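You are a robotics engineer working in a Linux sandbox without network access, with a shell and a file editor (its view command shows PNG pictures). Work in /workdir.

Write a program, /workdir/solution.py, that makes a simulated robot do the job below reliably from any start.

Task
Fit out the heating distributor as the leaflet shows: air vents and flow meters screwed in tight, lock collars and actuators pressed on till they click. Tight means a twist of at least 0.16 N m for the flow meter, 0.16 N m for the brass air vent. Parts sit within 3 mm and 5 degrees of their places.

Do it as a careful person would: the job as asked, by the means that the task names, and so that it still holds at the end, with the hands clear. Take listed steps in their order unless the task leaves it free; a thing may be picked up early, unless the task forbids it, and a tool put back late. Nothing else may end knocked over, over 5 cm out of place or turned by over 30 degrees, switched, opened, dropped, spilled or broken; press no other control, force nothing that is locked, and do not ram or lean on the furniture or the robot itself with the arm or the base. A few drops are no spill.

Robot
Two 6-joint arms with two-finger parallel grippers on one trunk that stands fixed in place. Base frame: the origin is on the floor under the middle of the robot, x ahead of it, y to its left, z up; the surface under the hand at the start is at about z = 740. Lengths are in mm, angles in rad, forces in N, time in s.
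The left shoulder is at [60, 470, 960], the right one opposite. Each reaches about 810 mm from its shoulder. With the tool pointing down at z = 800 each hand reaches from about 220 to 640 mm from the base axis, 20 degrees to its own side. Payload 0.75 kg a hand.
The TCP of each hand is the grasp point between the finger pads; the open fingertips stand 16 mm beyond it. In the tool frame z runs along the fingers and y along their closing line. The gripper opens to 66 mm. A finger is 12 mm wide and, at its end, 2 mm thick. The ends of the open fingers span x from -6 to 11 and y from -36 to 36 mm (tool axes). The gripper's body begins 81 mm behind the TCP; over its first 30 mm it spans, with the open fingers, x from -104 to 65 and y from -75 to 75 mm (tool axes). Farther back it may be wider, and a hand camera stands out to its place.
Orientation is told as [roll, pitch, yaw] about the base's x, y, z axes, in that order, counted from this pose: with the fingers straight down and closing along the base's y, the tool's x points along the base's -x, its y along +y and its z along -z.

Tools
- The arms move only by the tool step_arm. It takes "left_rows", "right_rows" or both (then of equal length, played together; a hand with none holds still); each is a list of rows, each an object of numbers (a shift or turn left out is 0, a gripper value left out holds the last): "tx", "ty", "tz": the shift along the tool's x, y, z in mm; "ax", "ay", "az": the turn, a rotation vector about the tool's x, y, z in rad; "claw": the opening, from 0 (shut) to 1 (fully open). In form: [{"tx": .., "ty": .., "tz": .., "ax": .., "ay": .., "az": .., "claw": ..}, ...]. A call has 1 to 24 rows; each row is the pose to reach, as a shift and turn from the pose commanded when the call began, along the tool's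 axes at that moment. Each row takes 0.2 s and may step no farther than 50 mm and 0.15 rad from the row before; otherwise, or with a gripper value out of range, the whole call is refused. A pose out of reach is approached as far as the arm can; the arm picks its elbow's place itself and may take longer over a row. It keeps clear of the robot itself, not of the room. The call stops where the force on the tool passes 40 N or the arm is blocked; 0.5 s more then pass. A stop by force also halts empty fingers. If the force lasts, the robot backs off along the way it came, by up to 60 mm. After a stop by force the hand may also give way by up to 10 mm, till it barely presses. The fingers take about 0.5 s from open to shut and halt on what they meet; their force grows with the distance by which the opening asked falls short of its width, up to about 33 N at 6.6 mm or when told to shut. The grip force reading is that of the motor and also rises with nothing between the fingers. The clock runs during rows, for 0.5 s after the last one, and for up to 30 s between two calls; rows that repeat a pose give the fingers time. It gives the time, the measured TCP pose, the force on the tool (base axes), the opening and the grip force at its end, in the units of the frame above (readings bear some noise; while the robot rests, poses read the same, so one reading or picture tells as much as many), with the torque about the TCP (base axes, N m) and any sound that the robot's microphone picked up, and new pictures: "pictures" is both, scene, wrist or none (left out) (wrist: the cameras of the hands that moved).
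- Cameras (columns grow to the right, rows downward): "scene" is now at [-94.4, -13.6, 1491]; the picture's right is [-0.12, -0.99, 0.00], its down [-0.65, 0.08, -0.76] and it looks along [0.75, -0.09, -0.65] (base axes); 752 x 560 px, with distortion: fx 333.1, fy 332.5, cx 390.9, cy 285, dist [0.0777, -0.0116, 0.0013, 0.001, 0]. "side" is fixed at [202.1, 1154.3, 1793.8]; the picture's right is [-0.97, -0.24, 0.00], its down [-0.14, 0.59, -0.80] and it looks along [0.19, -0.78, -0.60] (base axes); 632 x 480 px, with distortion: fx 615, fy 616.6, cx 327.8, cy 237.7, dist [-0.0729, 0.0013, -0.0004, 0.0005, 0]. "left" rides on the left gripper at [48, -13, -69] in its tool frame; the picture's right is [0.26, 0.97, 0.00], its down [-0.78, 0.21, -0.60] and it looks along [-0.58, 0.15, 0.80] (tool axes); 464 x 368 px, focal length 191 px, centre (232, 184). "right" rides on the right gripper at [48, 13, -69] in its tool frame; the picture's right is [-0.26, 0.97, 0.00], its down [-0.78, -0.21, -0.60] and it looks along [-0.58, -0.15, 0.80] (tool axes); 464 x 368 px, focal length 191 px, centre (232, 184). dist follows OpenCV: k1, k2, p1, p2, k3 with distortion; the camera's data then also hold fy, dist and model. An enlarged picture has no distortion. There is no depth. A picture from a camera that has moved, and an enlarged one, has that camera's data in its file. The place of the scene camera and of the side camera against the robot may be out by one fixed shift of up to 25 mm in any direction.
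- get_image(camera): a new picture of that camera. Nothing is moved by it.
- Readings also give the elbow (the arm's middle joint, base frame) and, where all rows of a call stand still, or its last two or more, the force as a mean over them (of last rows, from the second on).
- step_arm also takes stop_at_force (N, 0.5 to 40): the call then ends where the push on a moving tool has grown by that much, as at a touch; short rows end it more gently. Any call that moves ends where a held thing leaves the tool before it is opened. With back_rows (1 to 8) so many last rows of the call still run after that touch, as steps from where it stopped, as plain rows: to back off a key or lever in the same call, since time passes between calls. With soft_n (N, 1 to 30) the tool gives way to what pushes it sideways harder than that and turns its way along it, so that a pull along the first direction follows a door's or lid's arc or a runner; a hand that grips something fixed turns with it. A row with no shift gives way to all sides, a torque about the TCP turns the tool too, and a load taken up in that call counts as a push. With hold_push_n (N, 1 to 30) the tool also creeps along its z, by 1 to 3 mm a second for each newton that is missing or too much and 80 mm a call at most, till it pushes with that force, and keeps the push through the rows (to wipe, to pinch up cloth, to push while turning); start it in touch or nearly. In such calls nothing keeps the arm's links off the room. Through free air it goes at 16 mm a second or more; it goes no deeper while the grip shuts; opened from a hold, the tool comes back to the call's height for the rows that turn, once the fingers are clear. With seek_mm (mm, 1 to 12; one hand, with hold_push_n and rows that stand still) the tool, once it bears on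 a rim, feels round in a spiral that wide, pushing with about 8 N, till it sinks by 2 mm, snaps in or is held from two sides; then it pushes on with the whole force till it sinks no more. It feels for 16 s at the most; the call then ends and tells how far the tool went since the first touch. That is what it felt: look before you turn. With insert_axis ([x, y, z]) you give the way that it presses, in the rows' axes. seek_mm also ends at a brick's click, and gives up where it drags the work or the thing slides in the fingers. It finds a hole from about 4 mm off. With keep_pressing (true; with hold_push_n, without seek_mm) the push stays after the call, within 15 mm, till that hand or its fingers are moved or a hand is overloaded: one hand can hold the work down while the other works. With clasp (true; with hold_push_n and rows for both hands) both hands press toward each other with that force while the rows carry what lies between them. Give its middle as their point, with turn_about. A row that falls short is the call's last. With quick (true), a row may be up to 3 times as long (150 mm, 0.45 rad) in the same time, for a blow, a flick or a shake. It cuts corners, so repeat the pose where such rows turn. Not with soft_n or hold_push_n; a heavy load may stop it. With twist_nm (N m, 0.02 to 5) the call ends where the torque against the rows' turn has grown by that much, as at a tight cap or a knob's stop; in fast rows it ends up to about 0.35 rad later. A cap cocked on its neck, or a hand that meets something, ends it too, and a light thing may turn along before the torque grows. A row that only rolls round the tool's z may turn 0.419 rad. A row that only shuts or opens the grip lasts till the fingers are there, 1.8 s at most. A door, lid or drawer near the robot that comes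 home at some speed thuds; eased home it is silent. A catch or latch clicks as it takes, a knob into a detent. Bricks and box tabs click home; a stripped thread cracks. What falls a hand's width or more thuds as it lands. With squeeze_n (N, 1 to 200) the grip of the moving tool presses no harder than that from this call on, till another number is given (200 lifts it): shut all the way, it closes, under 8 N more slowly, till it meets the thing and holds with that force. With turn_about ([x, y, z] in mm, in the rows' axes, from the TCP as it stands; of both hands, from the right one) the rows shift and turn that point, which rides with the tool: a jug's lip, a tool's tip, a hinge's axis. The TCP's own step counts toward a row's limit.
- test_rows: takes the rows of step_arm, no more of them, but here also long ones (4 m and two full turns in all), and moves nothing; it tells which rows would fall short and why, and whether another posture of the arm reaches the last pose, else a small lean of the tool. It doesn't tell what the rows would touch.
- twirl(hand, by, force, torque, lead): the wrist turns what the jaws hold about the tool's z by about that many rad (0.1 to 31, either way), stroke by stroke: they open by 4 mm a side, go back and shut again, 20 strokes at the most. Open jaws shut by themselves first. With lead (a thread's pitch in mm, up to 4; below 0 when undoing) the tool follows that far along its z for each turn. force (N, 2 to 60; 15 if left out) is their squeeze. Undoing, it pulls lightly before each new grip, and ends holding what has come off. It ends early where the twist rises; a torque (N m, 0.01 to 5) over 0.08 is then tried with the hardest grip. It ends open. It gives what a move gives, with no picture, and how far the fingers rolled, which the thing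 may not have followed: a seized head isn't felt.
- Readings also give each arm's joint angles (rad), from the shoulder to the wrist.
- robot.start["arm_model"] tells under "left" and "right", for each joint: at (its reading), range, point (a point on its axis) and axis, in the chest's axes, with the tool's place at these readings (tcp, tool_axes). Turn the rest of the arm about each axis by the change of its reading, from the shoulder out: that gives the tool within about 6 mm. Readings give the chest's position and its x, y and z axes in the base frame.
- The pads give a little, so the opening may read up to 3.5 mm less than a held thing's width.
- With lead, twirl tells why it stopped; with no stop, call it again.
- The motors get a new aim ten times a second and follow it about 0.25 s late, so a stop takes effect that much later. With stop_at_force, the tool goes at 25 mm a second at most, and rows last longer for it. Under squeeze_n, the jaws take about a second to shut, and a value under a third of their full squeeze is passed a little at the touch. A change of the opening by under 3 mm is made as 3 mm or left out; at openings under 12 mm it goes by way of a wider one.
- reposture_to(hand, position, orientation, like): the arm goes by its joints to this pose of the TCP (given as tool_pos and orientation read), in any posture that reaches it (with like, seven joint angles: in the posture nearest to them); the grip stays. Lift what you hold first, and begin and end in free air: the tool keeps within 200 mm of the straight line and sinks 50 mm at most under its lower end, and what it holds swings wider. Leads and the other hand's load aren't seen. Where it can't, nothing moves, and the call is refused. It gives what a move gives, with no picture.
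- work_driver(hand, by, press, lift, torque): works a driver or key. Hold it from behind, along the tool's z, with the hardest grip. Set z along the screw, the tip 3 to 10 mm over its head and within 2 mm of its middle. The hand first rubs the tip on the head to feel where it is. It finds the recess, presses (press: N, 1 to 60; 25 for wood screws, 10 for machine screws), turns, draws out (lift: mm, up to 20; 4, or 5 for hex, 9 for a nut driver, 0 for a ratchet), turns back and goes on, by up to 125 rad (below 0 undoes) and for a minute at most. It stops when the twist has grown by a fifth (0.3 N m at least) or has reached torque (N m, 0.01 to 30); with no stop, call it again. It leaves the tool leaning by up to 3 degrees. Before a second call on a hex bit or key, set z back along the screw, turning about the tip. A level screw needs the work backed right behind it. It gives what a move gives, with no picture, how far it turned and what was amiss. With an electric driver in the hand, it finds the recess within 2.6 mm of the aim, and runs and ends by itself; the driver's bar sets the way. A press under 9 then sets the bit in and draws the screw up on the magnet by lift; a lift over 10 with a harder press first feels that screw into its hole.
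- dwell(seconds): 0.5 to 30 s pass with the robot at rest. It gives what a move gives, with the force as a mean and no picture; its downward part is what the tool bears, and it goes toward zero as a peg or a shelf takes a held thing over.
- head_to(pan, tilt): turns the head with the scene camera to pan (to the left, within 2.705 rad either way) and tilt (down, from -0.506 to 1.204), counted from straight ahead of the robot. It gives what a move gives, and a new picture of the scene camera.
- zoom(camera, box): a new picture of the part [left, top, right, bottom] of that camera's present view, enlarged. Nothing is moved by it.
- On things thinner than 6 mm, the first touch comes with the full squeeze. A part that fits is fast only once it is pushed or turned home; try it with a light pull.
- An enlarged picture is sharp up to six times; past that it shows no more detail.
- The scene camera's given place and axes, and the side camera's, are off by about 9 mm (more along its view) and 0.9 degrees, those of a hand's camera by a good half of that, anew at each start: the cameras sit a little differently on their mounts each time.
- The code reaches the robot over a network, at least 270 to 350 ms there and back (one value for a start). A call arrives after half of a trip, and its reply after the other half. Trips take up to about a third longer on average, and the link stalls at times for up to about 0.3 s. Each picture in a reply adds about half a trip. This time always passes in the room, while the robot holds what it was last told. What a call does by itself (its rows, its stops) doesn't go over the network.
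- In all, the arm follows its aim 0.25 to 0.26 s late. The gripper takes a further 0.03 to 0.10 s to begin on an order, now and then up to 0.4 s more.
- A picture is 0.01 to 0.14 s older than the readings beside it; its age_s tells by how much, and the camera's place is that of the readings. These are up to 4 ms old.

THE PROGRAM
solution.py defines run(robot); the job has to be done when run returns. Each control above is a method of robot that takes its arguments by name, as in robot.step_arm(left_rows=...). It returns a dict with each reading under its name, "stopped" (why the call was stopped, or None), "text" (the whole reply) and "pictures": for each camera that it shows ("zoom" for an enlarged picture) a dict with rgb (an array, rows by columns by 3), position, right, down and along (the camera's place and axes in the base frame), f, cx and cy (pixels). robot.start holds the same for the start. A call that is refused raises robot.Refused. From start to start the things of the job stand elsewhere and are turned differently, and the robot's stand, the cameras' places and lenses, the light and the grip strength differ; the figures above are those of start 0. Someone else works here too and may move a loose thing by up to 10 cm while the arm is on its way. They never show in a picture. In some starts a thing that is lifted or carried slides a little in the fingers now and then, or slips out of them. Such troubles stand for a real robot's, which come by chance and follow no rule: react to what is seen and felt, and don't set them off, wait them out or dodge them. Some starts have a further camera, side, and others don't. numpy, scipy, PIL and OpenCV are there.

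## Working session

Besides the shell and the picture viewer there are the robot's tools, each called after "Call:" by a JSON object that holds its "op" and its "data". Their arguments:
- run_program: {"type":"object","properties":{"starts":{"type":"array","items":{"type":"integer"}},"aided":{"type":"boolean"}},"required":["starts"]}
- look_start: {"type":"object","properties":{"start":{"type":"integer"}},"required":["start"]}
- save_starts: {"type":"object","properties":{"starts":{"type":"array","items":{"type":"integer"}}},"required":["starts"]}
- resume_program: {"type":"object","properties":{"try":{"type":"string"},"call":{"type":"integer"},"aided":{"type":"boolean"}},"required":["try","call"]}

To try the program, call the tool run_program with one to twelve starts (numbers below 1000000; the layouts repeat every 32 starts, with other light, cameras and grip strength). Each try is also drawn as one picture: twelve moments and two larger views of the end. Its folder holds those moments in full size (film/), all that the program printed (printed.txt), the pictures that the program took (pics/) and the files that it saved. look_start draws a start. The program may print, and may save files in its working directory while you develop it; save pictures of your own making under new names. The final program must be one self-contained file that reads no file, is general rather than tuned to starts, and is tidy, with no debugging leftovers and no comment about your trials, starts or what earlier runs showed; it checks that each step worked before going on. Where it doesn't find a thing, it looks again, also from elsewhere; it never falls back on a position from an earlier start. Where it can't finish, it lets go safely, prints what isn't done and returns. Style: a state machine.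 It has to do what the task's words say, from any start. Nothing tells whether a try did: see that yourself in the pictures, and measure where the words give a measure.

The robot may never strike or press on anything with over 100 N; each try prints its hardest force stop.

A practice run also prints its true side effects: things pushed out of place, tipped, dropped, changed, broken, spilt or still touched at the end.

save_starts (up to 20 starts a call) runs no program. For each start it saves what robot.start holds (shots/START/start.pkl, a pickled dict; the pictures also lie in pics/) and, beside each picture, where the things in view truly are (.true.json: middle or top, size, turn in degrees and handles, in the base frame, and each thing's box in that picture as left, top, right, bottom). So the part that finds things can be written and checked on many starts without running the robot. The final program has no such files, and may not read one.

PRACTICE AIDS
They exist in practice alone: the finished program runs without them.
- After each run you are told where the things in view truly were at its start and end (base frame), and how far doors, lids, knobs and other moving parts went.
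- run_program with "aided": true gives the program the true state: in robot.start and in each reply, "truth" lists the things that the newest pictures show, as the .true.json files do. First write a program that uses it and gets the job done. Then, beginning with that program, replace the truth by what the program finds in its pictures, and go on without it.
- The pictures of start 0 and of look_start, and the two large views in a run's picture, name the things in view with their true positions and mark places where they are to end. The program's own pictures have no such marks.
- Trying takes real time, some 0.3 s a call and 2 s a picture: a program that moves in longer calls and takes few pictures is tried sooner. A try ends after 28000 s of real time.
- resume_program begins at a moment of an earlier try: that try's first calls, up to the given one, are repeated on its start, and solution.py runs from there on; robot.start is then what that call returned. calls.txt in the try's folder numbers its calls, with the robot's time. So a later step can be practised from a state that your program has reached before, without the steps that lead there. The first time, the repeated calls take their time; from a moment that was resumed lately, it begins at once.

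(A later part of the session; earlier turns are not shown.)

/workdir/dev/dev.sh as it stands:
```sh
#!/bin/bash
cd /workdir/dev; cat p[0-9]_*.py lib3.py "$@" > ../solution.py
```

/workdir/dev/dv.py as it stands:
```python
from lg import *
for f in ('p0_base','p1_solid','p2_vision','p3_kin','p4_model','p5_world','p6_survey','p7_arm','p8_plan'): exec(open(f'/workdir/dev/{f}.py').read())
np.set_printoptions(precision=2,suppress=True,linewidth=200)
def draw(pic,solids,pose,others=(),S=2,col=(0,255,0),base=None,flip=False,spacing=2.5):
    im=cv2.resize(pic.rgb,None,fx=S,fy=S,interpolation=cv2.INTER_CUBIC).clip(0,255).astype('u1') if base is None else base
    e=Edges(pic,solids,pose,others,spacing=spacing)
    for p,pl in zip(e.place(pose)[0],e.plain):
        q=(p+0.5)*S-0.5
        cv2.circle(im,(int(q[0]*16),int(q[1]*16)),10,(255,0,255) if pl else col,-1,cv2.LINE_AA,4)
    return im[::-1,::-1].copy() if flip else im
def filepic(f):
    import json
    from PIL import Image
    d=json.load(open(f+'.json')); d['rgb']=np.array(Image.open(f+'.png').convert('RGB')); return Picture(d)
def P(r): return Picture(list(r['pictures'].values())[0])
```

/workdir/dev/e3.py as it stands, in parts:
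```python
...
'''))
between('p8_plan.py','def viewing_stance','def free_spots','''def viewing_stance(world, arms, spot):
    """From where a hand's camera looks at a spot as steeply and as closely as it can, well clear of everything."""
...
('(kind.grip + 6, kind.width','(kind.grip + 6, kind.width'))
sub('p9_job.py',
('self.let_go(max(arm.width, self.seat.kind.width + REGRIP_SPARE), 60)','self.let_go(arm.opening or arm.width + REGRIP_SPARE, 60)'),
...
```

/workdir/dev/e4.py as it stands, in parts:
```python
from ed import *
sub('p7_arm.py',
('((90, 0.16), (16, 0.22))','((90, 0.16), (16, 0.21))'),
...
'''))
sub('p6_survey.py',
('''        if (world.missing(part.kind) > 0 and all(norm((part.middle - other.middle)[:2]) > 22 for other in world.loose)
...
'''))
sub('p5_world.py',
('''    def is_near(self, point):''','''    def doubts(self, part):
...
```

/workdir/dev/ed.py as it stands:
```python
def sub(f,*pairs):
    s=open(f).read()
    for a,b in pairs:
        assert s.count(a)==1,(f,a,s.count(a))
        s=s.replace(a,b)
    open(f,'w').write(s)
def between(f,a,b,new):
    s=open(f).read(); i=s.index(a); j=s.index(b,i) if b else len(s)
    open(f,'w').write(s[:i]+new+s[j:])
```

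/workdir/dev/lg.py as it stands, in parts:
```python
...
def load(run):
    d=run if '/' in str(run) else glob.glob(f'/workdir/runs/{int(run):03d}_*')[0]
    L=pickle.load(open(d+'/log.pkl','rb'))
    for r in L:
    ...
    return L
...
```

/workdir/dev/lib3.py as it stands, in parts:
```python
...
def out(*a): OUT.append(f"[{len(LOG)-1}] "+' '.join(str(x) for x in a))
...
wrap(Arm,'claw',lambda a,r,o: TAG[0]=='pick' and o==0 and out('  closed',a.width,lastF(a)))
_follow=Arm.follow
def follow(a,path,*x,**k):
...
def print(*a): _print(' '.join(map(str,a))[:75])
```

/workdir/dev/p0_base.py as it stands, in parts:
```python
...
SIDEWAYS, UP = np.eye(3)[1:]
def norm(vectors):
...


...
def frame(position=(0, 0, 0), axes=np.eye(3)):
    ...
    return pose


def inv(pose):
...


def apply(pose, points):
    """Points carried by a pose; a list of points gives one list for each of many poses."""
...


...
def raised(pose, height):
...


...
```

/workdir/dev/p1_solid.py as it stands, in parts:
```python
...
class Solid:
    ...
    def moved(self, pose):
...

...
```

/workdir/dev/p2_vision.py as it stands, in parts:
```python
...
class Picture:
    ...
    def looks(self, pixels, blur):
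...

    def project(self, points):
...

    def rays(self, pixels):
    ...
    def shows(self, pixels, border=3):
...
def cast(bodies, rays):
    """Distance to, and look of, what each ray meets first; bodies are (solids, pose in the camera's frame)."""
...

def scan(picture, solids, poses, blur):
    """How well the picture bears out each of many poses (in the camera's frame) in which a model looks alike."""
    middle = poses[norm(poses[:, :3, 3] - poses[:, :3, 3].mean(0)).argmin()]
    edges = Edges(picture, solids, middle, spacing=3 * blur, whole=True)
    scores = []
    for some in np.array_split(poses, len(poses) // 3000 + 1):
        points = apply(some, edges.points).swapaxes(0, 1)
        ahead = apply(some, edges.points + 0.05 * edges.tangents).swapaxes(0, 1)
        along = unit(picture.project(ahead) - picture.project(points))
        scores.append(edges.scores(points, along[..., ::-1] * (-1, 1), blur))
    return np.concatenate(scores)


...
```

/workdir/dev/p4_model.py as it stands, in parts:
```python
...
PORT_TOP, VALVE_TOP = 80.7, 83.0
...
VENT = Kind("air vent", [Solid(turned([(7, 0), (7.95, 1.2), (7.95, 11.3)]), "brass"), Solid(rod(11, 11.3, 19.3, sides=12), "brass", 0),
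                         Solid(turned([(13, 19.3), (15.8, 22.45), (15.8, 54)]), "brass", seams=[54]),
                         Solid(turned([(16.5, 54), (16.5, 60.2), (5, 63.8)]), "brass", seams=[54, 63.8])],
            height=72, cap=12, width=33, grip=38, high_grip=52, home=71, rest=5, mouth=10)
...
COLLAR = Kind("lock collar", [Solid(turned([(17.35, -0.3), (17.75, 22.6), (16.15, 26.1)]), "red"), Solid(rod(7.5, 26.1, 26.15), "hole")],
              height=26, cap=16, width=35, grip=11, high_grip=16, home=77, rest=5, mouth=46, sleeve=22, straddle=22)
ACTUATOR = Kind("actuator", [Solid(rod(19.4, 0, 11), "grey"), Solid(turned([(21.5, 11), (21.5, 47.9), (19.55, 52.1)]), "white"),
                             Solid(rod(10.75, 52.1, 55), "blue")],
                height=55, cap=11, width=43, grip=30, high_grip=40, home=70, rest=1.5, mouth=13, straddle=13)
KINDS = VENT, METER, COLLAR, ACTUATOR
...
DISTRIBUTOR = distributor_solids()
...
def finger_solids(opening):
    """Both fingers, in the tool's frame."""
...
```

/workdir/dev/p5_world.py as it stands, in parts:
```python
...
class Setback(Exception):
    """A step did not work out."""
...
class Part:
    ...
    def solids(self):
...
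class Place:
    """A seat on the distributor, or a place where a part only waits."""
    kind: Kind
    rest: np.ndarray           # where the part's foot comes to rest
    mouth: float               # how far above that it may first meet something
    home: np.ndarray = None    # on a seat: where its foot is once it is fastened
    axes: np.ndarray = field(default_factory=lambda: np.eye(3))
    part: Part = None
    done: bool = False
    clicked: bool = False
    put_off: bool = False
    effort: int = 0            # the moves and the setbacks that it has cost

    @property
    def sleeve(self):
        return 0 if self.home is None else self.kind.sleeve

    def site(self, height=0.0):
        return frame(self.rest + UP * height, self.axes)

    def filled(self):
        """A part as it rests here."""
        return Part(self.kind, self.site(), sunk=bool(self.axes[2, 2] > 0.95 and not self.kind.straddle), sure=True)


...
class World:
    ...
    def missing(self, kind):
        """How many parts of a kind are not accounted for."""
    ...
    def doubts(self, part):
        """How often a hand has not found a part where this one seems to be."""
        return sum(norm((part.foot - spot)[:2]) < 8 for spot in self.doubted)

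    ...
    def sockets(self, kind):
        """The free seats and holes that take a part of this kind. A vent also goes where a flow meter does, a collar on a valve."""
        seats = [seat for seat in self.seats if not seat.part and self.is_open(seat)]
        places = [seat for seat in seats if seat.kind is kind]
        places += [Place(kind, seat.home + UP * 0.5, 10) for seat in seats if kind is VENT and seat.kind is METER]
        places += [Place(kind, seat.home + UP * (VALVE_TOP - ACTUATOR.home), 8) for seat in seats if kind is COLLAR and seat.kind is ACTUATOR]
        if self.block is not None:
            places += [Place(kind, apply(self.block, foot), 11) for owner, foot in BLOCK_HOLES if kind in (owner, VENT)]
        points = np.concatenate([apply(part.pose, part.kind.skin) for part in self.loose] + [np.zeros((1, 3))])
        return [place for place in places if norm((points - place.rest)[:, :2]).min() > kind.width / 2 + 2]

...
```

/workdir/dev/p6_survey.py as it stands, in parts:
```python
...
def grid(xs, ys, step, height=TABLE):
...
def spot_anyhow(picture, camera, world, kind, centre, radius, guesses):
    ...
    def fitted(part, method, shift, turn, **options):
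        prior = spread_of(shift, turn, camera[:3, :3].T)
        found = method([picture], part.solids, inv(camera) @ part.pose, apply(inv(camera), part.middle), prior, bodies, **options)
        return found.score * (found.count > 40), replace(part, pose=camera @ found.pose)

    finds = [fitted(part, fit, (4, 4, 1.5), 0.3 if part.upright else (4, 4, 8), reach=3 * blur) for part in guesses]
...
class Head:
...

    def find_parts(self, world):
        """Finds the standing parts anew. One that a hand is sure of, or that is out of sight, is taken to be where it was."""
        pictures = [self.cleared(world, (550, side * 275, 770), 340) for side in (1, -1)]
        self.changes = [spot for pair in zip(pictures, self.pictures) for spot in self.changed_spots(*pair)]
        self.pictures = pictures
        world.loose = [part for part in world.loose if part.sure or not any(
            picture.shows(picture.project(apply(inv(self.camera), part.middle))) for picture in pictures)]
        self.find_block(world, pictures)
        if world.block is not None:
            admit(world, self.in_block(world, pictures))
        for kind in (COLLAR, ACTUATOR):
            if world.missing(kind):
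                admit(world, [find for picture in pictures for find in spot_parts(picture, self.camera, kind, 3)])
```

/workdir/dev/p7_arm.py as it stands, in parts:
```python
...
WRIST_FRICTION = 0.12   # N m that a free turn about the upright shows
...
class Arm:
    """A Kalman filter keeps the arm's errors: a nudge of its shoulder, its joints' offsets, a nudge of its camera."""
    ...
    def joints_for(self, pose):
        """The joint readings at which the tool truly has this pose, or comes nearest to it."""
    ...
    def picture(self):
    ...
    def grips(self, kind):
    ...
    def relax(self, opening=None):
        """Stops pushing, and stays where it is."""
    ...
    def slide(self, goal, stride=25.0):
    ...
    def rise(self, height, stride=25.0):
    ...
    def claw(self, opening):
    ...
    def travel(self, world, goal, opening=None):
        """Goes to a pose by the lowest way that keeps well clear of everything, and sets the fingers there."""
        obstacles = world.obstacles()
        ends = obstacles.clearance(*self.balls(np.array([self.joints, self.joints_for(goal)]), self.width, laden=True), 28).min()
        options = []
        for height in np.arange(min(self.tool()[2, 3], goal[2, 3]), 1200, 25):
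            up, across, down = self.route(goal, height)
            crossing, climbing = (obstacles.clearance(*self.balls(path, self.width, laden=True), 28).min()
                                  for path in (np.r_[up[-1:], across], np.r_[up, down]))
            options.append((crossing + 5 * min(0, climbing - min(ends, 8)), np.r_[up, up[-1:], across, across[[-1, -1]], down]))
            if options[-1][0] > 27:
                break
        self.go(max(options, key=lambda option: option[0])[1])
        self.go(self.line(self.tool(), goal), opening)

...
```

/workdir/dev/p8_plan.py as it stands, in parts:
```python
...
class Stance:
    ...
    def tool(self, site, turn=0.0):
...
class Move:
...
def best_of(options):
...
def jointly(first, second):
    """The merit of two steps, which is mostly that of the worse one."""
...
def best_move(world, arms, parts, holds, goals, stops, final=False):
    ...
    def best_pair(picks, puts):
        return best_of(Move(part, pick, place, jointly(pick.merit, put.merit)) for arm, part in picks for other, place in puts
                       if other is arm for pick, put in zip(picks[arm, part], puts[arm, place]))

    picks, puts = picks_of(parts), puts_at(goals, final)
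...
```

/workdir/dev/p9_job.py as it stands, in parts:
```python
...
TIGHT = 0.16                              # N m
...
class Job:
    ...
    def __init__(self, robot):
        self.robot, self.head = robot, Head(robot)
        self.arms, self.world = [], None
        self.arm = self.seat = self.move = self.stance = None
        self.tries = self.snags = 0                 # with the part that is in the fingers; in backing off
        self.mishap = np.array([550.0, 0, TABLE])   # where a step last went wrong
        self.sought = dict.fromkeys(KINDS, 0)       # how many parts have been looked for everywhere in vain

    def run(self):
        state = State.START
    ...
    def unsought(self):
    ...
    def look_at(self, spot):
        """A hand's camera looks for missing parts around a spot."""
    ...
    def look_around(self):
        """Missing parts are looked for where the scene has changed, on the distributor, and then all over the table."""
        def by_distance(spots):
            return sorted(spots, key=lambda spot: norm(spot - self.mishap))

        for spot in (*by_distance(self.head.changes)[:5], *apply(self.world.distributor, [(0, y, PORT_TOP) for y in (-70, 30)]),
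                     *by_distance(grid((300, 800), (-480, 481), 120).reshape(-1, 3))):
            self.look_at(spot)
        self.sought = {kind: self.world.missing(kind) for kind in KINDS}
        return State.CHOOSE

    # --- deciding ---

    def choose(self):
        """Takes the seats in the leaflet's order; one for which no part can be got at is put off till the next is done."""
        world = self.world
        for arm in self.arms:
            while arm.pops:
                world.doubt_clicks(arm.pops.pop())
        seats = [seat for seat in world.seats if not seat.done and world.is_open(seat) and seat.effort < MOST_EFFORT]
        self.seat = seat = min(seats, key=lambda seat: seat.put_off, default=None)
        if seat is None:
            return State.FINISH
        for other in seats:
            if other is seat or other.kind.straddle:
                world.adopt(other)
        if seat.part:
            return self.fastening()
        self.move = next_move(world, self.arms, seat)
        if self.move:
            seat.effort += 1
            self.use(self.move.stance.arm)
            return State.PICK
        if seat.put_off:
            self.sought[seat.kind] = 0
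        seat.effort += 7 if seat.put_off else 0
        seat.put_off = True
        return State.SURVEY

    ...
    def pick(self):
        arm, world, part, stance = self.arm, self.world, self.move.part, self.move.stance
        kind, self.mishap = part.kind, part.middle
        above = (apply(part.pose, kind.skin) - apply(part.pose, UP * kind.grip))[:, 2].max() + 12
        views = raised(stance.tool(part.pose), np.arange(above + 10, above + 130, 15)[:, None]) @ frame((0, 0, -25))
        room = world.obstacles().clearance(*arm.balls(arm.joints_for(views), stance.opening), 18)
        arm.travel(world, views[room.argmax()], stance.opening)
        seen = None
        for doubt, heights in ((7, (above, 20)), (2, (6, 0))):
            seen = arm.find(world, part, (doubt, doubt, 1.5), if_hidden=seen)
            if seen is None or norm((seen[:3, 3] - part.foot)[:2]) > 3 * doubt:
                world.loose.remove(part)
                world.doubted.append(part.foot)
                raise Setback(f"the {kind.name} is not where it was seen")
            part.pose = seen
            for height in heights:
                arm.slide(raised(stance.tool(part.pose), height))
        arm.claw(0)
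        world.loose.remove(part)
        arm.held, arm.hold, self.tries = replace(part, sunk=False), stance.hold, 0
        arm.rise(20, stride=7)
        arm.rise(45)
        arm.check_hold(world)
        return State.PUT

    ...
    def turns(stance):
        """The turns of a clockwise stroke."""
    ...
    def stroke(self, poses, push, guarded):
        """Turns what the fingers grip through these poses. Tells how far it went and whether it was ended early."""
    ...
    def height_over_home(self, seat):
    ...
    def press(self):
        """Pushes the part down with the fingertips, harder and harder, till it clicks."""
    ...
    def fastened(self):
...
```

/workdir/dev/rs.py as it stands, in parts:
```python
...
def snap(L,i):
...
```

```bash
cd /workdir/dev; export OMP_NUM_THREADS=1 OPENBLAS_NUM_THREADS=1; python3 - <<'E'
from ed import *
sub('p2_vision.py',('''def scan(picture, solids, poses, blur):''','''def has_colour(picture, solids, pose, others):
    """Whether the picture has about the colour of a model where that would show."""
    corners = picture.project(apply(pose, np.concatenate([solid.points for solid in solids])))
    pixels = np.stack(np.meshgrid(*np.linspace(corners.min(0), corners.max(0), 24).T), -1).reshape(-1, 2)
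    distance, look = cast([(solids, pose)], picture.rays(pixels))
    shown = picture.shows(pixels) & (distance < cast(others, picture.rays(pixels))[0])
    if not shown.any():
        return False
    expected, seen = look[shown, 1:].mean(0), picture.looks(pixels[shown], 2.0)[:, 1:].mean(0)
    return norm(seen - expected) < 0.21 + 0.3 * norm(expected)


def scan(picture, solids, poses, blur):'''))
sub('p6_survey.py',('''        return found.score * (found.count > 40), replace(part, pose=camera @ found.pose)
''','''        sound = found.count > 40 and has_colour(picture, part.solids, found.pose, bodies)
        return found.score * sound, replace(part, pose=camera @ found.pose)
'''),
('''    def find_parts(self, world):''','''    def sees(self, points):
        """Which of some points the last survey has had in view."""
        return np.any([picture.shows(picture.project(apply(inv(self.camera), points))) for picture in self.pictures], 0)

    def find_parts(self, world):'''),
('''        world.loose = [part for part in world.loose if part.sure or not any(
            picture.shows(picture.project(apply(inv(self.camera), part.middle))) for picture in pictures)]
''','''        world.loose = [part for part in world.loose if part.sure or not self.sees(part.middle)]
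'''))
sub('p5_world.py',('norm((part.foot - spot)[:2]) < 8 for','norm((part.middle - spot)[:2]) < 10 for'),
('    part: Part = None\n','    risk: float = 0            # what is taken off its merit, as a part may tip over there\n    part: Part = None\n'),
('''        places += [Place(kind, seat.home + UP * (VALVE_TOP - ACTUATOR.home), 8) for seat in seats if kind is COLLAR and seat.kind is ACTUATOR]
''','''        places += [Place(kind, seat.home + UP * (VALVE_TOP - ACTUATOR.home), 8, risk=3)
                   for seat in seats if kind is COLLAR and seat.kind is ACTUATOR]
'''))
sub('p8_plan.py',('''        return best_of(Move(part, pick, place, jointly(pick.merit, put.merit)) for arm, part in picks for other, place in puts
                       if other is arm for pick, put in zip(picks[arm, part], puts[arm, place]))
''','''        return best_of(Move(part, pick, place, jointly(pick.merit, put.merit - place.risk)) for arm, part in picks
                       for other, place in puts if other is arm for pick, put in zip(picks[arm, part], puts[arm, place]))
'''))
sub('p7_arm.py',('''        self.go(max(options, key=lambda option: option[0])[1])
''','''        room, path = max(options, key=lambda option: option[0])
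        if room < -10:
            raise Setback(f"the {self.hand} arm has no clear way")
        self.go(path)
'''))
sub('p9_job.py',('world.doubted.append(part.foot)','world.doubted.append(part.middle)'),
('''        self.sought = dict.fromkeys(KINDS, 0)       # how many parts have been looked for everywhere in vain
''','''        self.sought = dict.fromkeys(KINDS, 0)       # how many parts have been looked for everywhere in vain
        self.searched = set()                       # the spots at which that has been done since a part was last moved
'''),
('''        def by_distance(spots):
            return sorted(spots, key=lambda spot: norm(spot - self.mishap))

        for spot in (*by_distance(self.head.changes)[:5], *apply(self.world.distributor, [(0, y, PORT_TOP) for y in (-70, 30)]),
                     *by_distance(grid((300, 800), (-480, 481), 120).reshape(-1, 3))):
            self.look_at(spot)
        self.sought = {kind: self.world.missing(kind) for kind in KINDS}
''','''        def by_distance(spots):
            around = grid((-60, 61), (-60, 61), 30, 0).reshape(-1, 3)
            return sorted(spots, key=lambda spot: norm(spot - self.mishap) + 250 * self.head.sees(spot + around).all())

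        for spot in (*by_distance(self.head.changes)[:5], *apply(self.world.distributor, [(0, y, PORT_TOP) for y in (-70, 30)]),
                     *by_distance(grid((300, 800), (-480, 481), 120).reshape(-1, 3))):
            if self.unsought() and tuple(spot) not in self.searched:
                self.searched.add(tuple(spot))
                self.look_at(spot)
        self.sought = {kind: self.world.missing(kind) for kind in KINDS}
'''),
('''        arm.held, arm.hold, self.tries = replace(part, sunk=False), stance.hold, 0
''','''        arm.held, arm.hold, self.tries = replace(part, sunk=False), stance.hold, 0
        self.searched.clear()
'''),
('''            self.sought[seat.kind] = 0
''','''            self.sought[seat.kind] = 0
            self.searched.clear()
'''))
sub('lib3.py',("_follow=Arm.follow","""_route=Arm.route; _travel=Arm.travel; _go=Arm.go
def go(a,path,*x,**k):
    fr=sys._getframe(1)
    if fr.f_code.co_name=='travel' and fr.f_locals.get('path') is path and fr.f_locals['room']<12: out('  TIGHTWAY %.0f ends %.0f'%(fr.f_locals['room'],fr.f_locals['ends']))
    return _go(a,path,*x,**k)
Arm.go=go
_follow=Arm.follow"""))
E
sed -i 's/REACH|/REACH|TIGHTWAY|/' tq.sh; python3 t3.py 2v | cut -c1-250 | grep -E "lock|^2" & python3 t3.py 11v | cut -c1-250 | grep -E "lock|^11" > o1.txt; wait; cat o1.txt; ./tr.sh 024_start44 165 192
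```

```text
  lock  [646. 374.] l t0.5 h10±0 m8.8 -> [500.  10.] l t0.5 h-45±0 m9.0 | [500.  10.] r t0.6 h45±0 m8.8 -> [600. -45.] r t0.6 h40±0 m8.8 | F r t0.6 h40±0 m8.8
  lock  [577. 321.] l t0.9 h-100±0 m7.6 -> [600.  10.] l t0.9 h-10±0 m7.9 | F l t0.7 h-25±0 m8.5
  lock  [723. 195.] l t0.8 h-35±0 m6.8 -> [600.  65.] l t0.8 h-15±0 m8.1 | F l t0.5 h-30±0 m8.9
2v [245. -34.] v:8,8,7,F9 v:7,8,F8 m:7,5,F2 m:6,F6 m:7,F7 c:9,9,F9 c:8,F8 c:7,F9 a:9,F9 a:8,F9 a:8,F9 65s
  lock  [693. 252.] l t0.5 h-20±0 m9.0 -> [500.  10.] l t0.5 h-45±0 m9.0 | [500.  10.] r t0.6 h45±0 m8.8 -> [600. -45.] r t0.6 h40±0 m8.8 | F r t0.6 h40±0 m8.8
  lock  [726. 388.] l t0.9 h-45±0 m7.7 -> [600.  10.] l t0.9 h-10±0 m7.9 | F l t0.7 h-25±0 m8.5
  lock  [678. 325.] l t0.6 h-35±0 m8.5 -> [600.  65.] l t0.6 h-20±0 m8.7 | F l t0.5 h-30±0 m8.9
11v [274. 101.] v:8,7,F9 v:8,7,F8 m:8,5,F3 m:5,F5 m:7,F7 c:9,9,F9 c:8,F8 c:9,F9 a:9,F9 a:8,F9 a:8,F9 58s
[166] stroke 102 False 0.2 w 31.5 F[-17.9 -16.4 0.3] Tz 0.11 [ 1.5 -5.8 -0.6]
[171] stroke 28 True 0.2 w 31.5 F[-8.4 -2. -6. ] Tz -0.29 [ 0.2 -0.2 0. ]
[176] stroke 99 False 0.3 w 31.5 F[-14.2 -14.4 0.5] Tz 0.6 [ 2.8 -5.8 1.6]
[181] stroke 99 False 0.3 w 31.5 F[-14.4 -15.7 -0.6] Tz 0.57 [ 2.9 -5.7 -0.6]
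[183] bearings True 0.25 n316 [ 0.7 0.9 -1.9]
[183] find 0.07 n91 None TRUE d[-0. -0.3 -2.5] tilt 0
[183] SETBACK the air vent is not to be seen on its seat
[183] RECOVER t=430 cpu=65
[186] EXAMINE t=436 cpu=65
[189] anyhow air vent [ 610. -173.] 90 0.22 at [ 608. -177. 849.] tilt 0 az -166 TRUE d[ 1.1 4.1 -2.4] tilt 0
[190] anyhow air vent [ 608. -177.] 16 0.30 at [ 610. -177. 847.] tilt 1 az -171 TRUE d[-0.7 3.5 0.3] tilt 0
```

```bash
cd /workdir/dev; export OMP_NUM_THREADS=1 OPENBLAS_NUM_THREADS=1; grep -h bearings /workdir/runs/024_start44/trace.txt | head -32 | tail -26 | sed 's/  */ /g; s/bearings //' | tr '\n' '|'; cat > q8.py <<'E'
from rs import *
L=load('/workdir/runs/024_start44'); w,arms=snap(L,183); ims=[]
idx=[i for i in range(100,200) if L[i]['name']=='get_image'][-3:]; print(idx)
for i in idx:
    pic=P(L[i]); cam=L[i]['cam']
    ims.append(draw(pic,DISTRIBUTOR+[s.moved(inv(w.distributor)@frame(w.seats[0].home)) for s in VENT.solids[1:]],inv(cam)@w.distributor,[(finger_solids(L[i]['width']),inv(L[i]['mount']))],S=1.5))
cv2.imwrite('/workdir/m.png',np.hstack(ims)[...,::-1])
E
python3 q8.py
```

```text
[57] True 0.44 n741 [0.7 0.1 0. ]|[60] True 0.44 n746 [ 0.1 -0. -0. ]|[64] True 0.42 n731 [0. 0.1 0.1]|[90] True 0.43 n502 [0.7 0. 0.2]|[93] True 0.43 n510 [0.4 0.1 0.5]|[97] True 0.38 n529 [ 0. -0.1 -0.5]|[105] True 0.41 n458 [-0.7 0.9 -0.1]|[107] True 0.37 n504 [ 0.6 -0.5 0.5]|[183] True 0.25 n316 [ 0.7 0.9 -1.9]|[199] True 0.42 n455 [-0.3 -0.4 2.3]|[201] True 0.40 n487 [-0.3 0. -0.4]|[217] False 0.18 n346 [0. 0. 0.]|[238] True 0.42 n707 [-0.2 -0.1 -0.1]|[241] True 0.41 n728 [ 0.2 0. -0.2]|[245] True 0.41 n723 [ 0. -0.1 0.2]|[271] True 0.39 n533 [ 0.4 -0.9 0.4]|[274] True 0.37 n562 [-0.4 -0.2 -1.5]|[278] True 0.34 n577 [0.1 0.1 1. ]|[286] True 0.35 n688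 [0.3 0.2 0.7]|[288] True 0.34 n644 [ 0.1 -0.2 -0.8]|[364] True 0.31 n508 [-1.1 4.1 0.1]|[386] True 0.41 n820 [0.7 0.5 0.9]|[389] True 0.39 n795 [-0.1 -0.1 0. ]|[393] True 0.38 n774 [ 0.1 0.2 -0.1]|[401] True 0.40 n693 [0.3 0. 0.1]|[403] True 0.38 n793 [-0.2 -0.1 -0.3]|[107, 183, 199]
```

View /workdir/m.png

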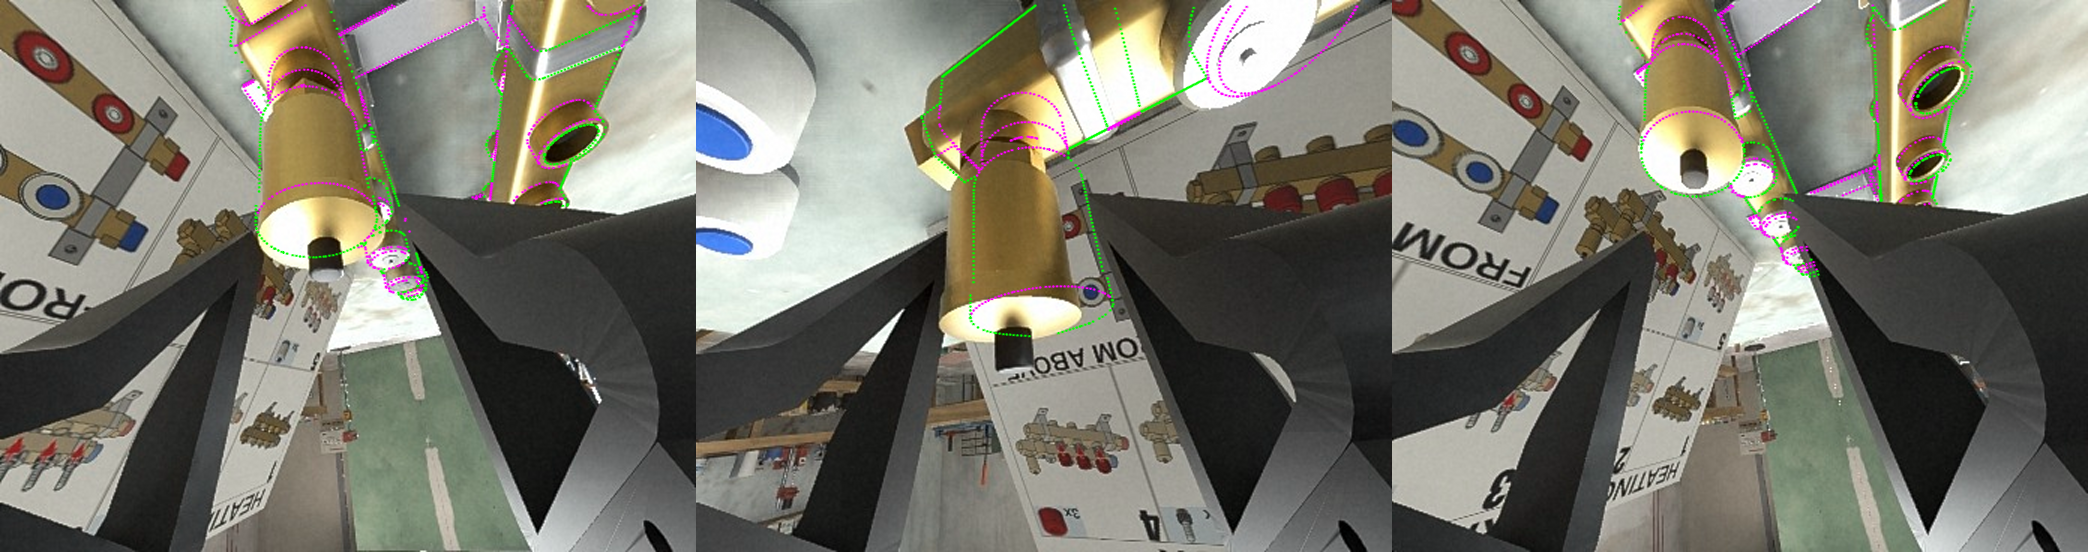

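```bash
cd /workdir/dev; python3 - <<'E'
from ed import *
between('p9_job.py','''        total, running, tight, guarded = 0.0''','''    def press(self):''','''        total, running, tight, guarded = 0.0, [WRIST_FRICTION], 0, True
        while tight < 2:
            if total > 7 * 2 * np.pi:
                raise Setback(f"the {kind.name} does not get tight")
            arm.slide(first)
            arm.claw(0)
            if not arm.grips(kind):
                raise Setback(f"the {kind.name} is not between the fingers")
            angle, early = self.stroke([stance.tool(site, turn) for turn in self.turns(stance)], 4 * (total < np.pi), guarded)
            total += max(angle, 2.0 * early)
            tight = 0 if early or arm.twist - np.median(running) < TIGHT else tight + 1
            guarded = guarded and not (early or tight)
            running += [arm.twist] * guarded
            arm.relax(opening)
            back = np.linspace(stance.sweep - angle, stance.sweep, int(abs(angle) / 0.135) + 2)[1:]
            arm.go(arm.joints_for(np.array([raised(stance.tool(site, turn), 2) for turn in back])))
        arm.slide(raised(first, 18), stride=8)
        if self.height_over_home(seat) > kind.rest / 2:
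            raise Setback(f"the {kind.name} is stuck on its thread")
        arm.rise(above - 12, stride=12)
        return self.fastened()

''')
E
./dev.sh
```

```text
(no output)
```

Call:
{"op": "run_program", "data": {"starts": [34,43,66,75,98,107], "aided": true}}

```text
start 34: the program crashed; ended at 3301 s after 1601 calls; force stops 5, the hardest at 40 N; side effects: hm head1 is still touched; picture: runs/026_start34/film.png
truly, at the start (base frame, mm): brass air vent middle [493.0, -302.0, 787.0], turned 82.0 degrees; brass air vent middle [502.0, -232.0, 787.0], turned 82.0 degrees; flow meter middle [557.0, -336.0, 788.0], turned 82.0 degrees; flow meter middle [565.0, -276.0, 788.0], turned 82.0 degrees; flow meter middle [573.0, -217.0, 788.0], turned 82.0 degrees; red lock collar middle [723.0, 195.0, 753.0], turned 70.0 degrees; red lock collar middle [577.0, 321.0, 753.0], turned 113.0 degrees; red lock collar middle [646.0, 374.0, 753.0], turned 94.0 degrees; white valve actuator middle [558.0, 164.0, 767.0], turned 117.0 degrees; white valve actuator middle [549.0, 255.0, 767.0], turned 102.0 degrees; white valve actuator middle [477.0, 314.0, 767.0], turned 81.0 degrees; leaflet middle [310.0, 42.0, 873.0], turned 85.0 degrees; drilled wooden block middle [531.0, -272.0, 751.0], turned 82.0 degrees
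truly, at the end (base frame, mm): brass air vent middle [600.0, 132.0, 847.0], turned -118.0 degrees; brass air vent middle [500.0, 132.0, 847.0], turned 127.0 degrees; flow meter middle [600.0, -45.0, 848.0], turned 176.0 degrees; flow meter middle [600.0, 10.0, 848.0], turned 179.0 degrees; flow meter middle [600.0, 65.0, 848.0], turned 177.0 degrees; red lock collar middle [600.0, 10.0, 830.0], turned 96.0 degrees; red lock collar middle [600.0, -45.0, 830.0], turned 127.0 degrees; red lock collar middle [504.0, 25.0, 831.0], turned 55.0 degrees; white valve actuator middle [351.0, 367.0, 817.0], turned -147.0 degrees; white valve actuator middle [500.0, -45.0, 838.0], turned 112.0 degrees; white valve actuator middle [476.0, 342.0, 762.0], turned 74.0 degrees; leaflet middle [310.0, 42.0, 873.0], turned 85.0 degrees
PICK: the lock collar is not where it was seen
PUT: the left hand has met something
PUT: the left hand has met something
PUT: the left hand has met something
PUT: there is no room for the actuator as it sits in the fingers
PUT: the left hand has met something
PUT: the left hand has met something
LAY_DOWN: the left arm was stopped: a pose is out of reach
Traceback (most recent call last):
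  File "solution.py", line 1973, in run
    try: JOB[0].run()
         ~~~~~~~~~~^^
  File "solution.py", line 1511, in run
    state = getattr(self, state.name.lower())()
  File "solution.py", line 1962, in g
    try: return f(self)
                ~^^^^^^
  File "solution.py", line 1827, in recover
    places = [place for place in waiting_places(world, arm.held.kind) if norm(place.rest - self.move.place.rest) > 1]
                                                                                           ^^^^^^^^^^^^^^^
AttributeError: 'NoneType' object has no attribute 'place'

start 43: the program ran to its end; ended at 8780 s after 3527 calls; force stops 3, the hardest at 40 N; side effects: none; picture: runs/026_start43/film.png
truly, at the start (base frame, mm): brass air vent middle [531.0, -291.0, 787.0], turned 95.0 degrees; brass air vent middle [525.0, -221.0, 787.0], turned 95.0 degrees; flow meter middle [600.0, -310.0, 788.0], turned 95.0 degrees; flow meter middle [595.0, -251.0, 788.0], turned 95.0 degrees; flow meter middle [591.0, -191.0, 788.0], turned 95.0 degrees; red lock collar middle [693.0, 252.0, 753.0], turned 93.0 degrees; red lock collar middle [678.0, 325.0, 753.0], turned 124.0 degrees; red lock collar middle [726.0, 388.0, 753.0], turned 58.0 degrees; white valve actuator middle [406.0, 214.0, 767.0], turned 68.0 degrees; white valve actuator middle [552.0, 255.0, 767.0], turned 92.0 degrees; white valve actuator middle [452.0, 330.0, 767.0], turned 114.0 degrees; leaflet middle [281.0, -92.0, 873.0], turned 89.0 degrees
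truly, at the end (base frame, mm): brass air vent middle [500.0, 132.0, 847.0], turned 48.0 degrees; brass air vent middle [600.0, 132.0, 847.0], turned 156.0 degrees; flow meter middle [600.0, 65.0, 848.0], turned 127.0 degrees; flow meter middle [600.0, 10.0, 848.0], turned 60.0 degrees; flow meter middle [600.0, -45.0, 848.0], turned 99.0 degrees; red lock collar middle [552.0, 5.0, 753.0], turned -77.0 degrees; red lock collar middle [534.0, -35.0, 753.0], turned 132.0 degrees; red lock collar middle [409.0, 81.0, 758.0], turned 161.0 degrees; white valve actuator middle [500.0, 10.0, 838.0], turned 19.0 degrees; white valve actuator middle [500.0, -45.0, 838.0], turned 98.0 degrees; white valve actuator middle [500.0, 65.0, 838.0], turned 100.0 degrees
PICK: the right arm was stopped: stopped in row 2 (right hand): the held th
PICK: the lock collar is not where it was seen
PICK: the lock collar is not where it was seen
PICK: the lock collar is not where it was seen
solution.py:1942: RuntimeWarning: invalid value encountered in arccos
  out('  anyhow',kind.name,c[:2].round(),rad,'%.2f'%s,*(('at',p.middle.round(),'tilt %.0f'%np.degrees(np.arccos(min(1,p.pose[2,2]))),'az %.0f'%np.degrees(bearing(p.pose[:3,2])),tru2(p)) if p else ()))
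Not done: lock collar, lock collar, lock collar

start 66: the program ran to its end; ended at 3081 s after 1617 calls; force stops 0; side effects: none; picture: runs/026_start66/film.png
truly, at the start (base frame, mm): brass air vent middle [493.0, -302.0, 787.0], turned 82.0 degrees; brass air vent middle [502.0, -232.0, 787.0], turned 82.0 degrees; flow meter middle [557.0, -336.0, 788.0], turned 82.0 degrees; flow meter middle [565.0, -276.0, 788.0], turned 82.0 degrees; flow meter middle [573.0, -217.0, 788.0], turned 82.0 degrees; red lock collar middle [723.0, 195.0, 753.0], turned 70.0 degrees; red lock collar middle [577.0, 321.0, 753.0], turned 113.0 degrees; red lock collar middle [646.0, 374.0, 753.0], turned 94.0 degrees; white valve actuator middle [558.0, 164.0, 767.0], turned 117.0 degrees; white valve actuator middle [549.0, 255.0, 767.0], turned 102.0 degrees; white valve actuator middle [477.0, 314.0, 767.0], turned 81.0 degrees; leaflet middle [310.0, 42.0, 873.0], turned 85.0 degrees; drilled wooden block middle [531.0, -272.0, 751.0], turned 82.0 degrees
truly, at the end (base frame, mm): brass air vent middle [600.0, 132.0, 847.0], turned -118.0 degrees; brass air vent middle [500.0, 132.0, 847.0], turned 127.0 degrees; flow meter middle [600.0, -45.0, 848.0], turned 176.0 degrees; flow meter middle [600.0, 10.0, 848.0], turned 178.0 degrees; flow meter middle [600.0, 65.0, 848.0], turned 179.0 degrees; red lock collar middle [600.0, 65.0, 830.0], turned 85.0 degrees; red lock collar middle [600.0, 10.0, 830.0], turned -151.0 degrees; red lock collar middle [600.0, -45.0, 830.0], turned 69.0 degrees; white valve actuator middle [500.0, 65.0, 838.0], turned 37.0 degrees; white valve actuator middle [500.0, 10.0, 838.0], turned 141.0 degrees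; white valve actuator middle [500.0, -45.0, 838.0], turned 103.0 degrees
All parts are fitted.

start 75: the program ran to its end; ended at 2872 s after 1528 calls; force stops 1, the hardest at 40 N; side effects: none; picture: runs/026_start75/film.png
truly, at the start (base frame, mm): brass air vent middle [531.0, -291.0, 787.0], turned 95.0 degrees; brass air vent middle [525.0, -221.0, 787.0], turned 95.0 degrees; flow meter middle [600.0, -310.0, 788.0], turned 95.0 degrees; flow meter middle [596.0, -251.0, 788.0], turned 95.0 degrees; flow meter middle [591.0, -191.0, 788.0], turned 95.0 degrees; red lock collar middle [692.0, 252.0, 753.0], turned 93.0 degrees; red lock collar middle [678.0, 325.0, 753.0], turned 124.0 degrees; red lock collar middle [726.0, 388.0, 753.0], turned 58.0 degrees; white valve actuator middle [406.0, 214.0, 767.0], turned 68.0 degrees; white valve actuator middle [552.0, 255.0, 767.0], turned 92.0 degrees; white valve actuator middle [452.0, 331.0, 767.0], turned 114.0 degrees
truly, at the end (base frame, mm): brass air vent middle [600.0, 132.0, 847.0], turned 69.0 degrees; brass air vent middle [500.0, 132.0, 847.0], turned 168.0 degrees; flow meter middle [600.0, -45.0, 848.0], turned 104.0 degrees; flow meter middle [600.0, 10.0, 848.0], turned 174.0 degrees; flow meter middle [600.0, 65.0, 848.0], turned -165.0 degrees; red lock collar middle [600.0, -45.0, 830.0], turned 57.0 degrees; red lock collar middle [600.0, 65.0, 830.0], turned 97.0 degrees; red lock collar middle [600.0, 10.0, 830.0], turned 88.0 degrees; white valve actuator middle [500.0, 10.0, 838.0], turned 97.0 degrees; white valve actuator middle [500.0, -45.0, 838.0], turned 97.0 degrees; white valve actuator middle [500.0, 65.0, 838.0], turned 99.0 degrees
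All parts are fitted.

start 98: the program ran to its end; ended at 3247 s after 1785 calls; force stops 2, the hardest at 40 N; side effects: none; picture: runs/026_start98/film.png
truly, at the start (base frame, mm): brass air vent middle [493.0, -302.0, 787.0], turned 82.0 degrees; brass air vent middle [502.0, -232.0, 787.0], turned 82.0 degrees; flow meter middle [557.0, -336.0, 788.0], turned 82.0 degrees; flow meter middle [565.0, -276.0, 788.0], turned 82.0 degrees; flow meter middle [573.0, -217.0, 788.0], turned 82.0 degrees; red lock collar middle [723.0, 195.0, 753.0], turned 70.0 degrees; red lock collar middle [577.0, 321.0, 753.0], turned 113.0 degrees; red lock collar middle [646.0, 374.0, 753.0], turned 94.0 degrees; white valve actuator middle [558.0, 164.0, 767.0], turned 117.0 degrees; white valve actuator middle [549.0, 255.0, 767.0], turned 102.0 degrees; white valve actuator middle [477.0, 314.0, 767.0], turned 81.0 degrees; leaflet middle [310.0, 42.0, 873.0], turned 85.0 degrees; drilled wooden block middle [531.0, -272.0, 751.0], turned 82.0 degrees
truly, at the end (base frame, mm): brass air vent middle [600.0, 132.0, 847.0], turned -99.0 degrees; brass air vent middle [500.0, 132.0, 847.0], turned 128.0 degrees; flow meter middle [600.0, -45.0, 848.0], turned -180.0 degrees; flow meter middle [600.0, 10.0, 848.0], turned 155.0 degrees; flow meter middle [600.0, 65.0, 848.0], turned 178.0 degrees; red lock collar middle [600.0, 65.0, 830.0], turned 36.0 degrees; red lock collar middle [600.0, 10.0, 830.0], turned -150.0 degrees; red lock collar middle [600.0, -45.0, 830.0], turned 67.0 degrees; white valve actuator middle [500.0, 65.0, 838.0], turned 33.0 degrees; white valve actuator middle [500.0, -45.0, 838.0], turned 113.0 degrees; white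 valve actuator middle [500.0, 10.0, 838.0], turned 100.0 degrees
PUT: the right arm was stopped: stopped in row 18 (right hand): the force o
PUT: the right arm was stopped: stopped in row 10 (right hand): the force o
All parts are fitted.

start 107: the program ran to its end; ended at 3317 s after 1815 calls; force stops 1, the hardest at 40 N; side effects: none; picture: runs/026_start107/film.png
truly, at the start (base frame, mm): brass air vent middle [531.0, -291.0, 787.0], turned 95.0 degrees; brass air vent middle [525.0, -221.0, 787.0], turned 95.0 degrees; flow meter middle [600.0, -310.0, 788.0], turned 95.0 degrees; flow meter middle [595.0, -251.0, 788.0], turned 95.0 degrees; flow meter middle [591.0, -191.0, 788.0], turned 95.0 degrees; red lock collar middle [693.0, 252.0, 753.0], turned 93.0 degrees; red lock collar middle [678.0, 325.0, 753.0], turned 124.0 degrees; red lock collar middle [726.0, 388.0, 753.0], turned 58.0 degrees; white valve actuator middle [406.0, 214.0, 767.0], turned 68.0 degrees; white valve actuator middle [552.0, 255.0, 767.0], turned 92.0 degrees; white valve actuator middle [452.0, 330.0, 767.0], turned 114.0 degrees; leaflet middle [281.0, -92.0, 873.0], turned 89.0 degrees; drilled wooden block middle [562.0, -253.0, 751.0], turned 95.0 degrees
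truly, at the end (base frame, mm): brass air vent middle [600.0, 132.0, 847.0], turned 69.0 degrees; brass air vent middle [500.0, 132.0, 847.0], turned 140.0 degrees; flow meter middle [600.0, 10.0, 848.0], turned 62.0 degrees; flow meter middle [600.0, -45.0, 848.0], turned 100.0 degrees; flow meter middle [600.0, 65.0, 848.0], turned -166.0 degrees; red lock collar middle [600.0, -45.0, 830.0], turned 57.0 degrees; red lock collar middle [600.0, 65.0, 830.0], turned 99.0 degrees; red lock collar middle [600.0, 10.0, 830.0], turned 94.0 degrees; white valve actuator middle [500.0, 10.0, 838.0], turned 104.0 degrees; white valve actuator middle [500.0, -45.0, 838.0], turned 98.0 degrees; white valve actuator middle [500.0, 65.0, 838.0], turned 105.0 degrees
SCREW: the flow meter does not get tight
All parts are fitted.
```

```bash
cd /workdir/dev; ./tq.sh 026_start34 1150 | grep -v "anyhow.* 0\.[01]"| head -50; echo; ./tq.sh 026_start43 900 | grep -v "anyhow.* 0\.[01]" | head -36; for s in 66 75 98 107; do echo $s; ./tq.sh 026_start$s | grep -E -B1 "SETB|TIGHT|REACH|LOOK"; done
```

```text
[1228] move collar [671 367 740 ] l t0.50 h-35 m8.7 -> [527 2.7 823 ] 6.7
[1261] move collar [527 2.7 823 ] r t0.60 h50 m8.8 -> [627 -51 822 ] 8.8
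[1265] SETBACK the collar is not where it was seen
(2 looks) [1278] anyhow collar [586 10] 16 0.30 at [592 8. 756] tilt 95 az 51 TRUE d[-62 7.7 74] tilt 40
[1283] move collar [603 313 740 ] l t0.50 h-55 m8.6 -> [527 -52 823 ] 6.7
[1319] move collar [527 -52 823 ] r t0.60 h30 m8.6 -> [627 -51 822 ] 8.7
[1366] move collar [749 188 740 ] l t0.80 h-40 m7.2 -> [627 3.1 822 ] 7.3
[1415] move actuator [574 246 740 ] l t0.50 h-60 m8.6 -> [527 -52 811] 8.7
[1468] move actuator [503 305 739] l t0.50 h-105 m8.4 -> [527 2.7 811] 8.5
[1488] SETBACK the left hand has met something
[1498] SETBACK the left hand has met something
[1521] move actuator [512 337 740 ] l t0.50 h-65 m8.5 -> [527 2.7 811] 8.5
[1544] SETBACK the left hand has met something
[1547] SETBACK there is no room for the actuator as it sits in the fingers
[1549] LAY_DOWN t=3174 cpu=517
[1562] move actuator [400 362 740 ] l t0.50 h-75 m8.3 -> [527 2.7 811] 8.4
[1582] SETBACK the left hand has met something
[1592] SETBACK the left hand has met something
[1595] LAY_DOWN t=3286 cpu=555
[1599] >> REACH row 7 (row 7: the arm can't take that pose from this posture; short by 4.0 mm an
[1599] SETBACK the left arm was stopped: a pose is out of reach
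[1601] Traceback (most recent call last):

[1052] move meter [605 -204 751 ] r t0.70 h60 m7.7 -> [614 -58 817] 7.1
[1243] move collar [707 237 740 ] l t0.50 h-20 m9.0 -> [514 -3.5 823 ] 6.8
[1274] move collar [514 -3.5 823 ] r t0.60 h50 m8.8 -> [614 -58 822 ] 8.8
[1278] SETBACK the collar is not where it was seen
(2 looks) [1295] LOOK_AROUND t=2374 cpu=203
(3 looks) [1314] anyhow collar [566 -8.] 16 0.60 at [567 -9. 750] tilt 0 az -84 TRUE d[-0.2 0.3 2.6] tilt 0
[1314] move collar [693 309 740 ] l t0.50 h-15 m9.0 -> [514 -3.5 823 ] 6.8
[1345] move collar [514 -3.5 823 ] r t0.60 h30 m8.6 -> [614 -58 822 ] 8.6
[1349] SETBACK the collar is not where it was seen
(2 looks) [1366] LOOK_AROUND t=2576 cpu=292
(47 looks) [1622] move collar [741 373 740 ] l t0.50 h-10 m9.0 -> [514 -3.5 823 ] 6.8
[1654] move collar [514 -3.5 823 ] r t0.60 h70 m8.6 -> [614 -58 822 ] 8.6
[1658] SETBACK the collar is not where it was seen
(2 looks) [1675] LOOK_AROUND t=3423 cpu=437
(4 looks) [1701] anyhow collar [423 67] 16 0.57 at [423 67 756] tilt 90 az -109 TRUE d[0.5 0.6 1.6] tilt 90
[1710] move actuator [567 240 740 ] l t0.60 h-55 m8.4 -> [514 -58 811] 8.4
[1761] move actuator [421 200 740 ] l t0.50 h5 m8.5 -> [514 -3.5 811] 8.6
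[1814] move actuator [466 315 740 ] l t0.50 h-60 m8.5 -> [514 51 811] 8.5
[1865] LOOK_AROUND t=4056 cpu=1837
(47 looks) [2073] LOOK_AROUND t=4760 cpu=2015
(47 looks) [2281] LOOK_AROUND t=5342 cpu=2181
(47 looks) [2489] LOOK_AROUND t=5921 cpu=2354
(47 looks) [2697] LOOK_AROUND t=6511 cpu=2562
(47 looks) [2905] LOOK_AROUND t=7096 cpu=2733
(47 looks) [3113] LOOK_AROUND t=7670 cpu=2871
(47 looks) [3321] LOOK_AROUND t=8243 cpu=3013
66
[42] LOOK_AROUND t=106 cpu=42
--
[170] move actuator [566 168 737] l t0.20 h0 m8.2 -> [375 375 740] 8.0
[201] LOOK_AROUND t=520 cpu=96
75
98
[41] LOOK_AROUND t=102 cpu=41
--
[473] move meter [571 -219 751 ] r t0.70 h-10 m7.6 -> [597 7. 817] 4.7
[497] SETBACK the right arm was stopped: the force on the tool passed its limit at 40 N
--
[901] move meter [563 -277 751 ] r t0.80 h-35 m6.8 -> [597 7. 817] 6.5
[926] SETBACK the right arm was stopped: the force on the tool passed its limit at 40 N
107
[406] move meter [599 31 817] l t0.70 h-40 m8.6 -> [599 86 817] 4.3
[1049] SETBACK the meter does not get tight
```

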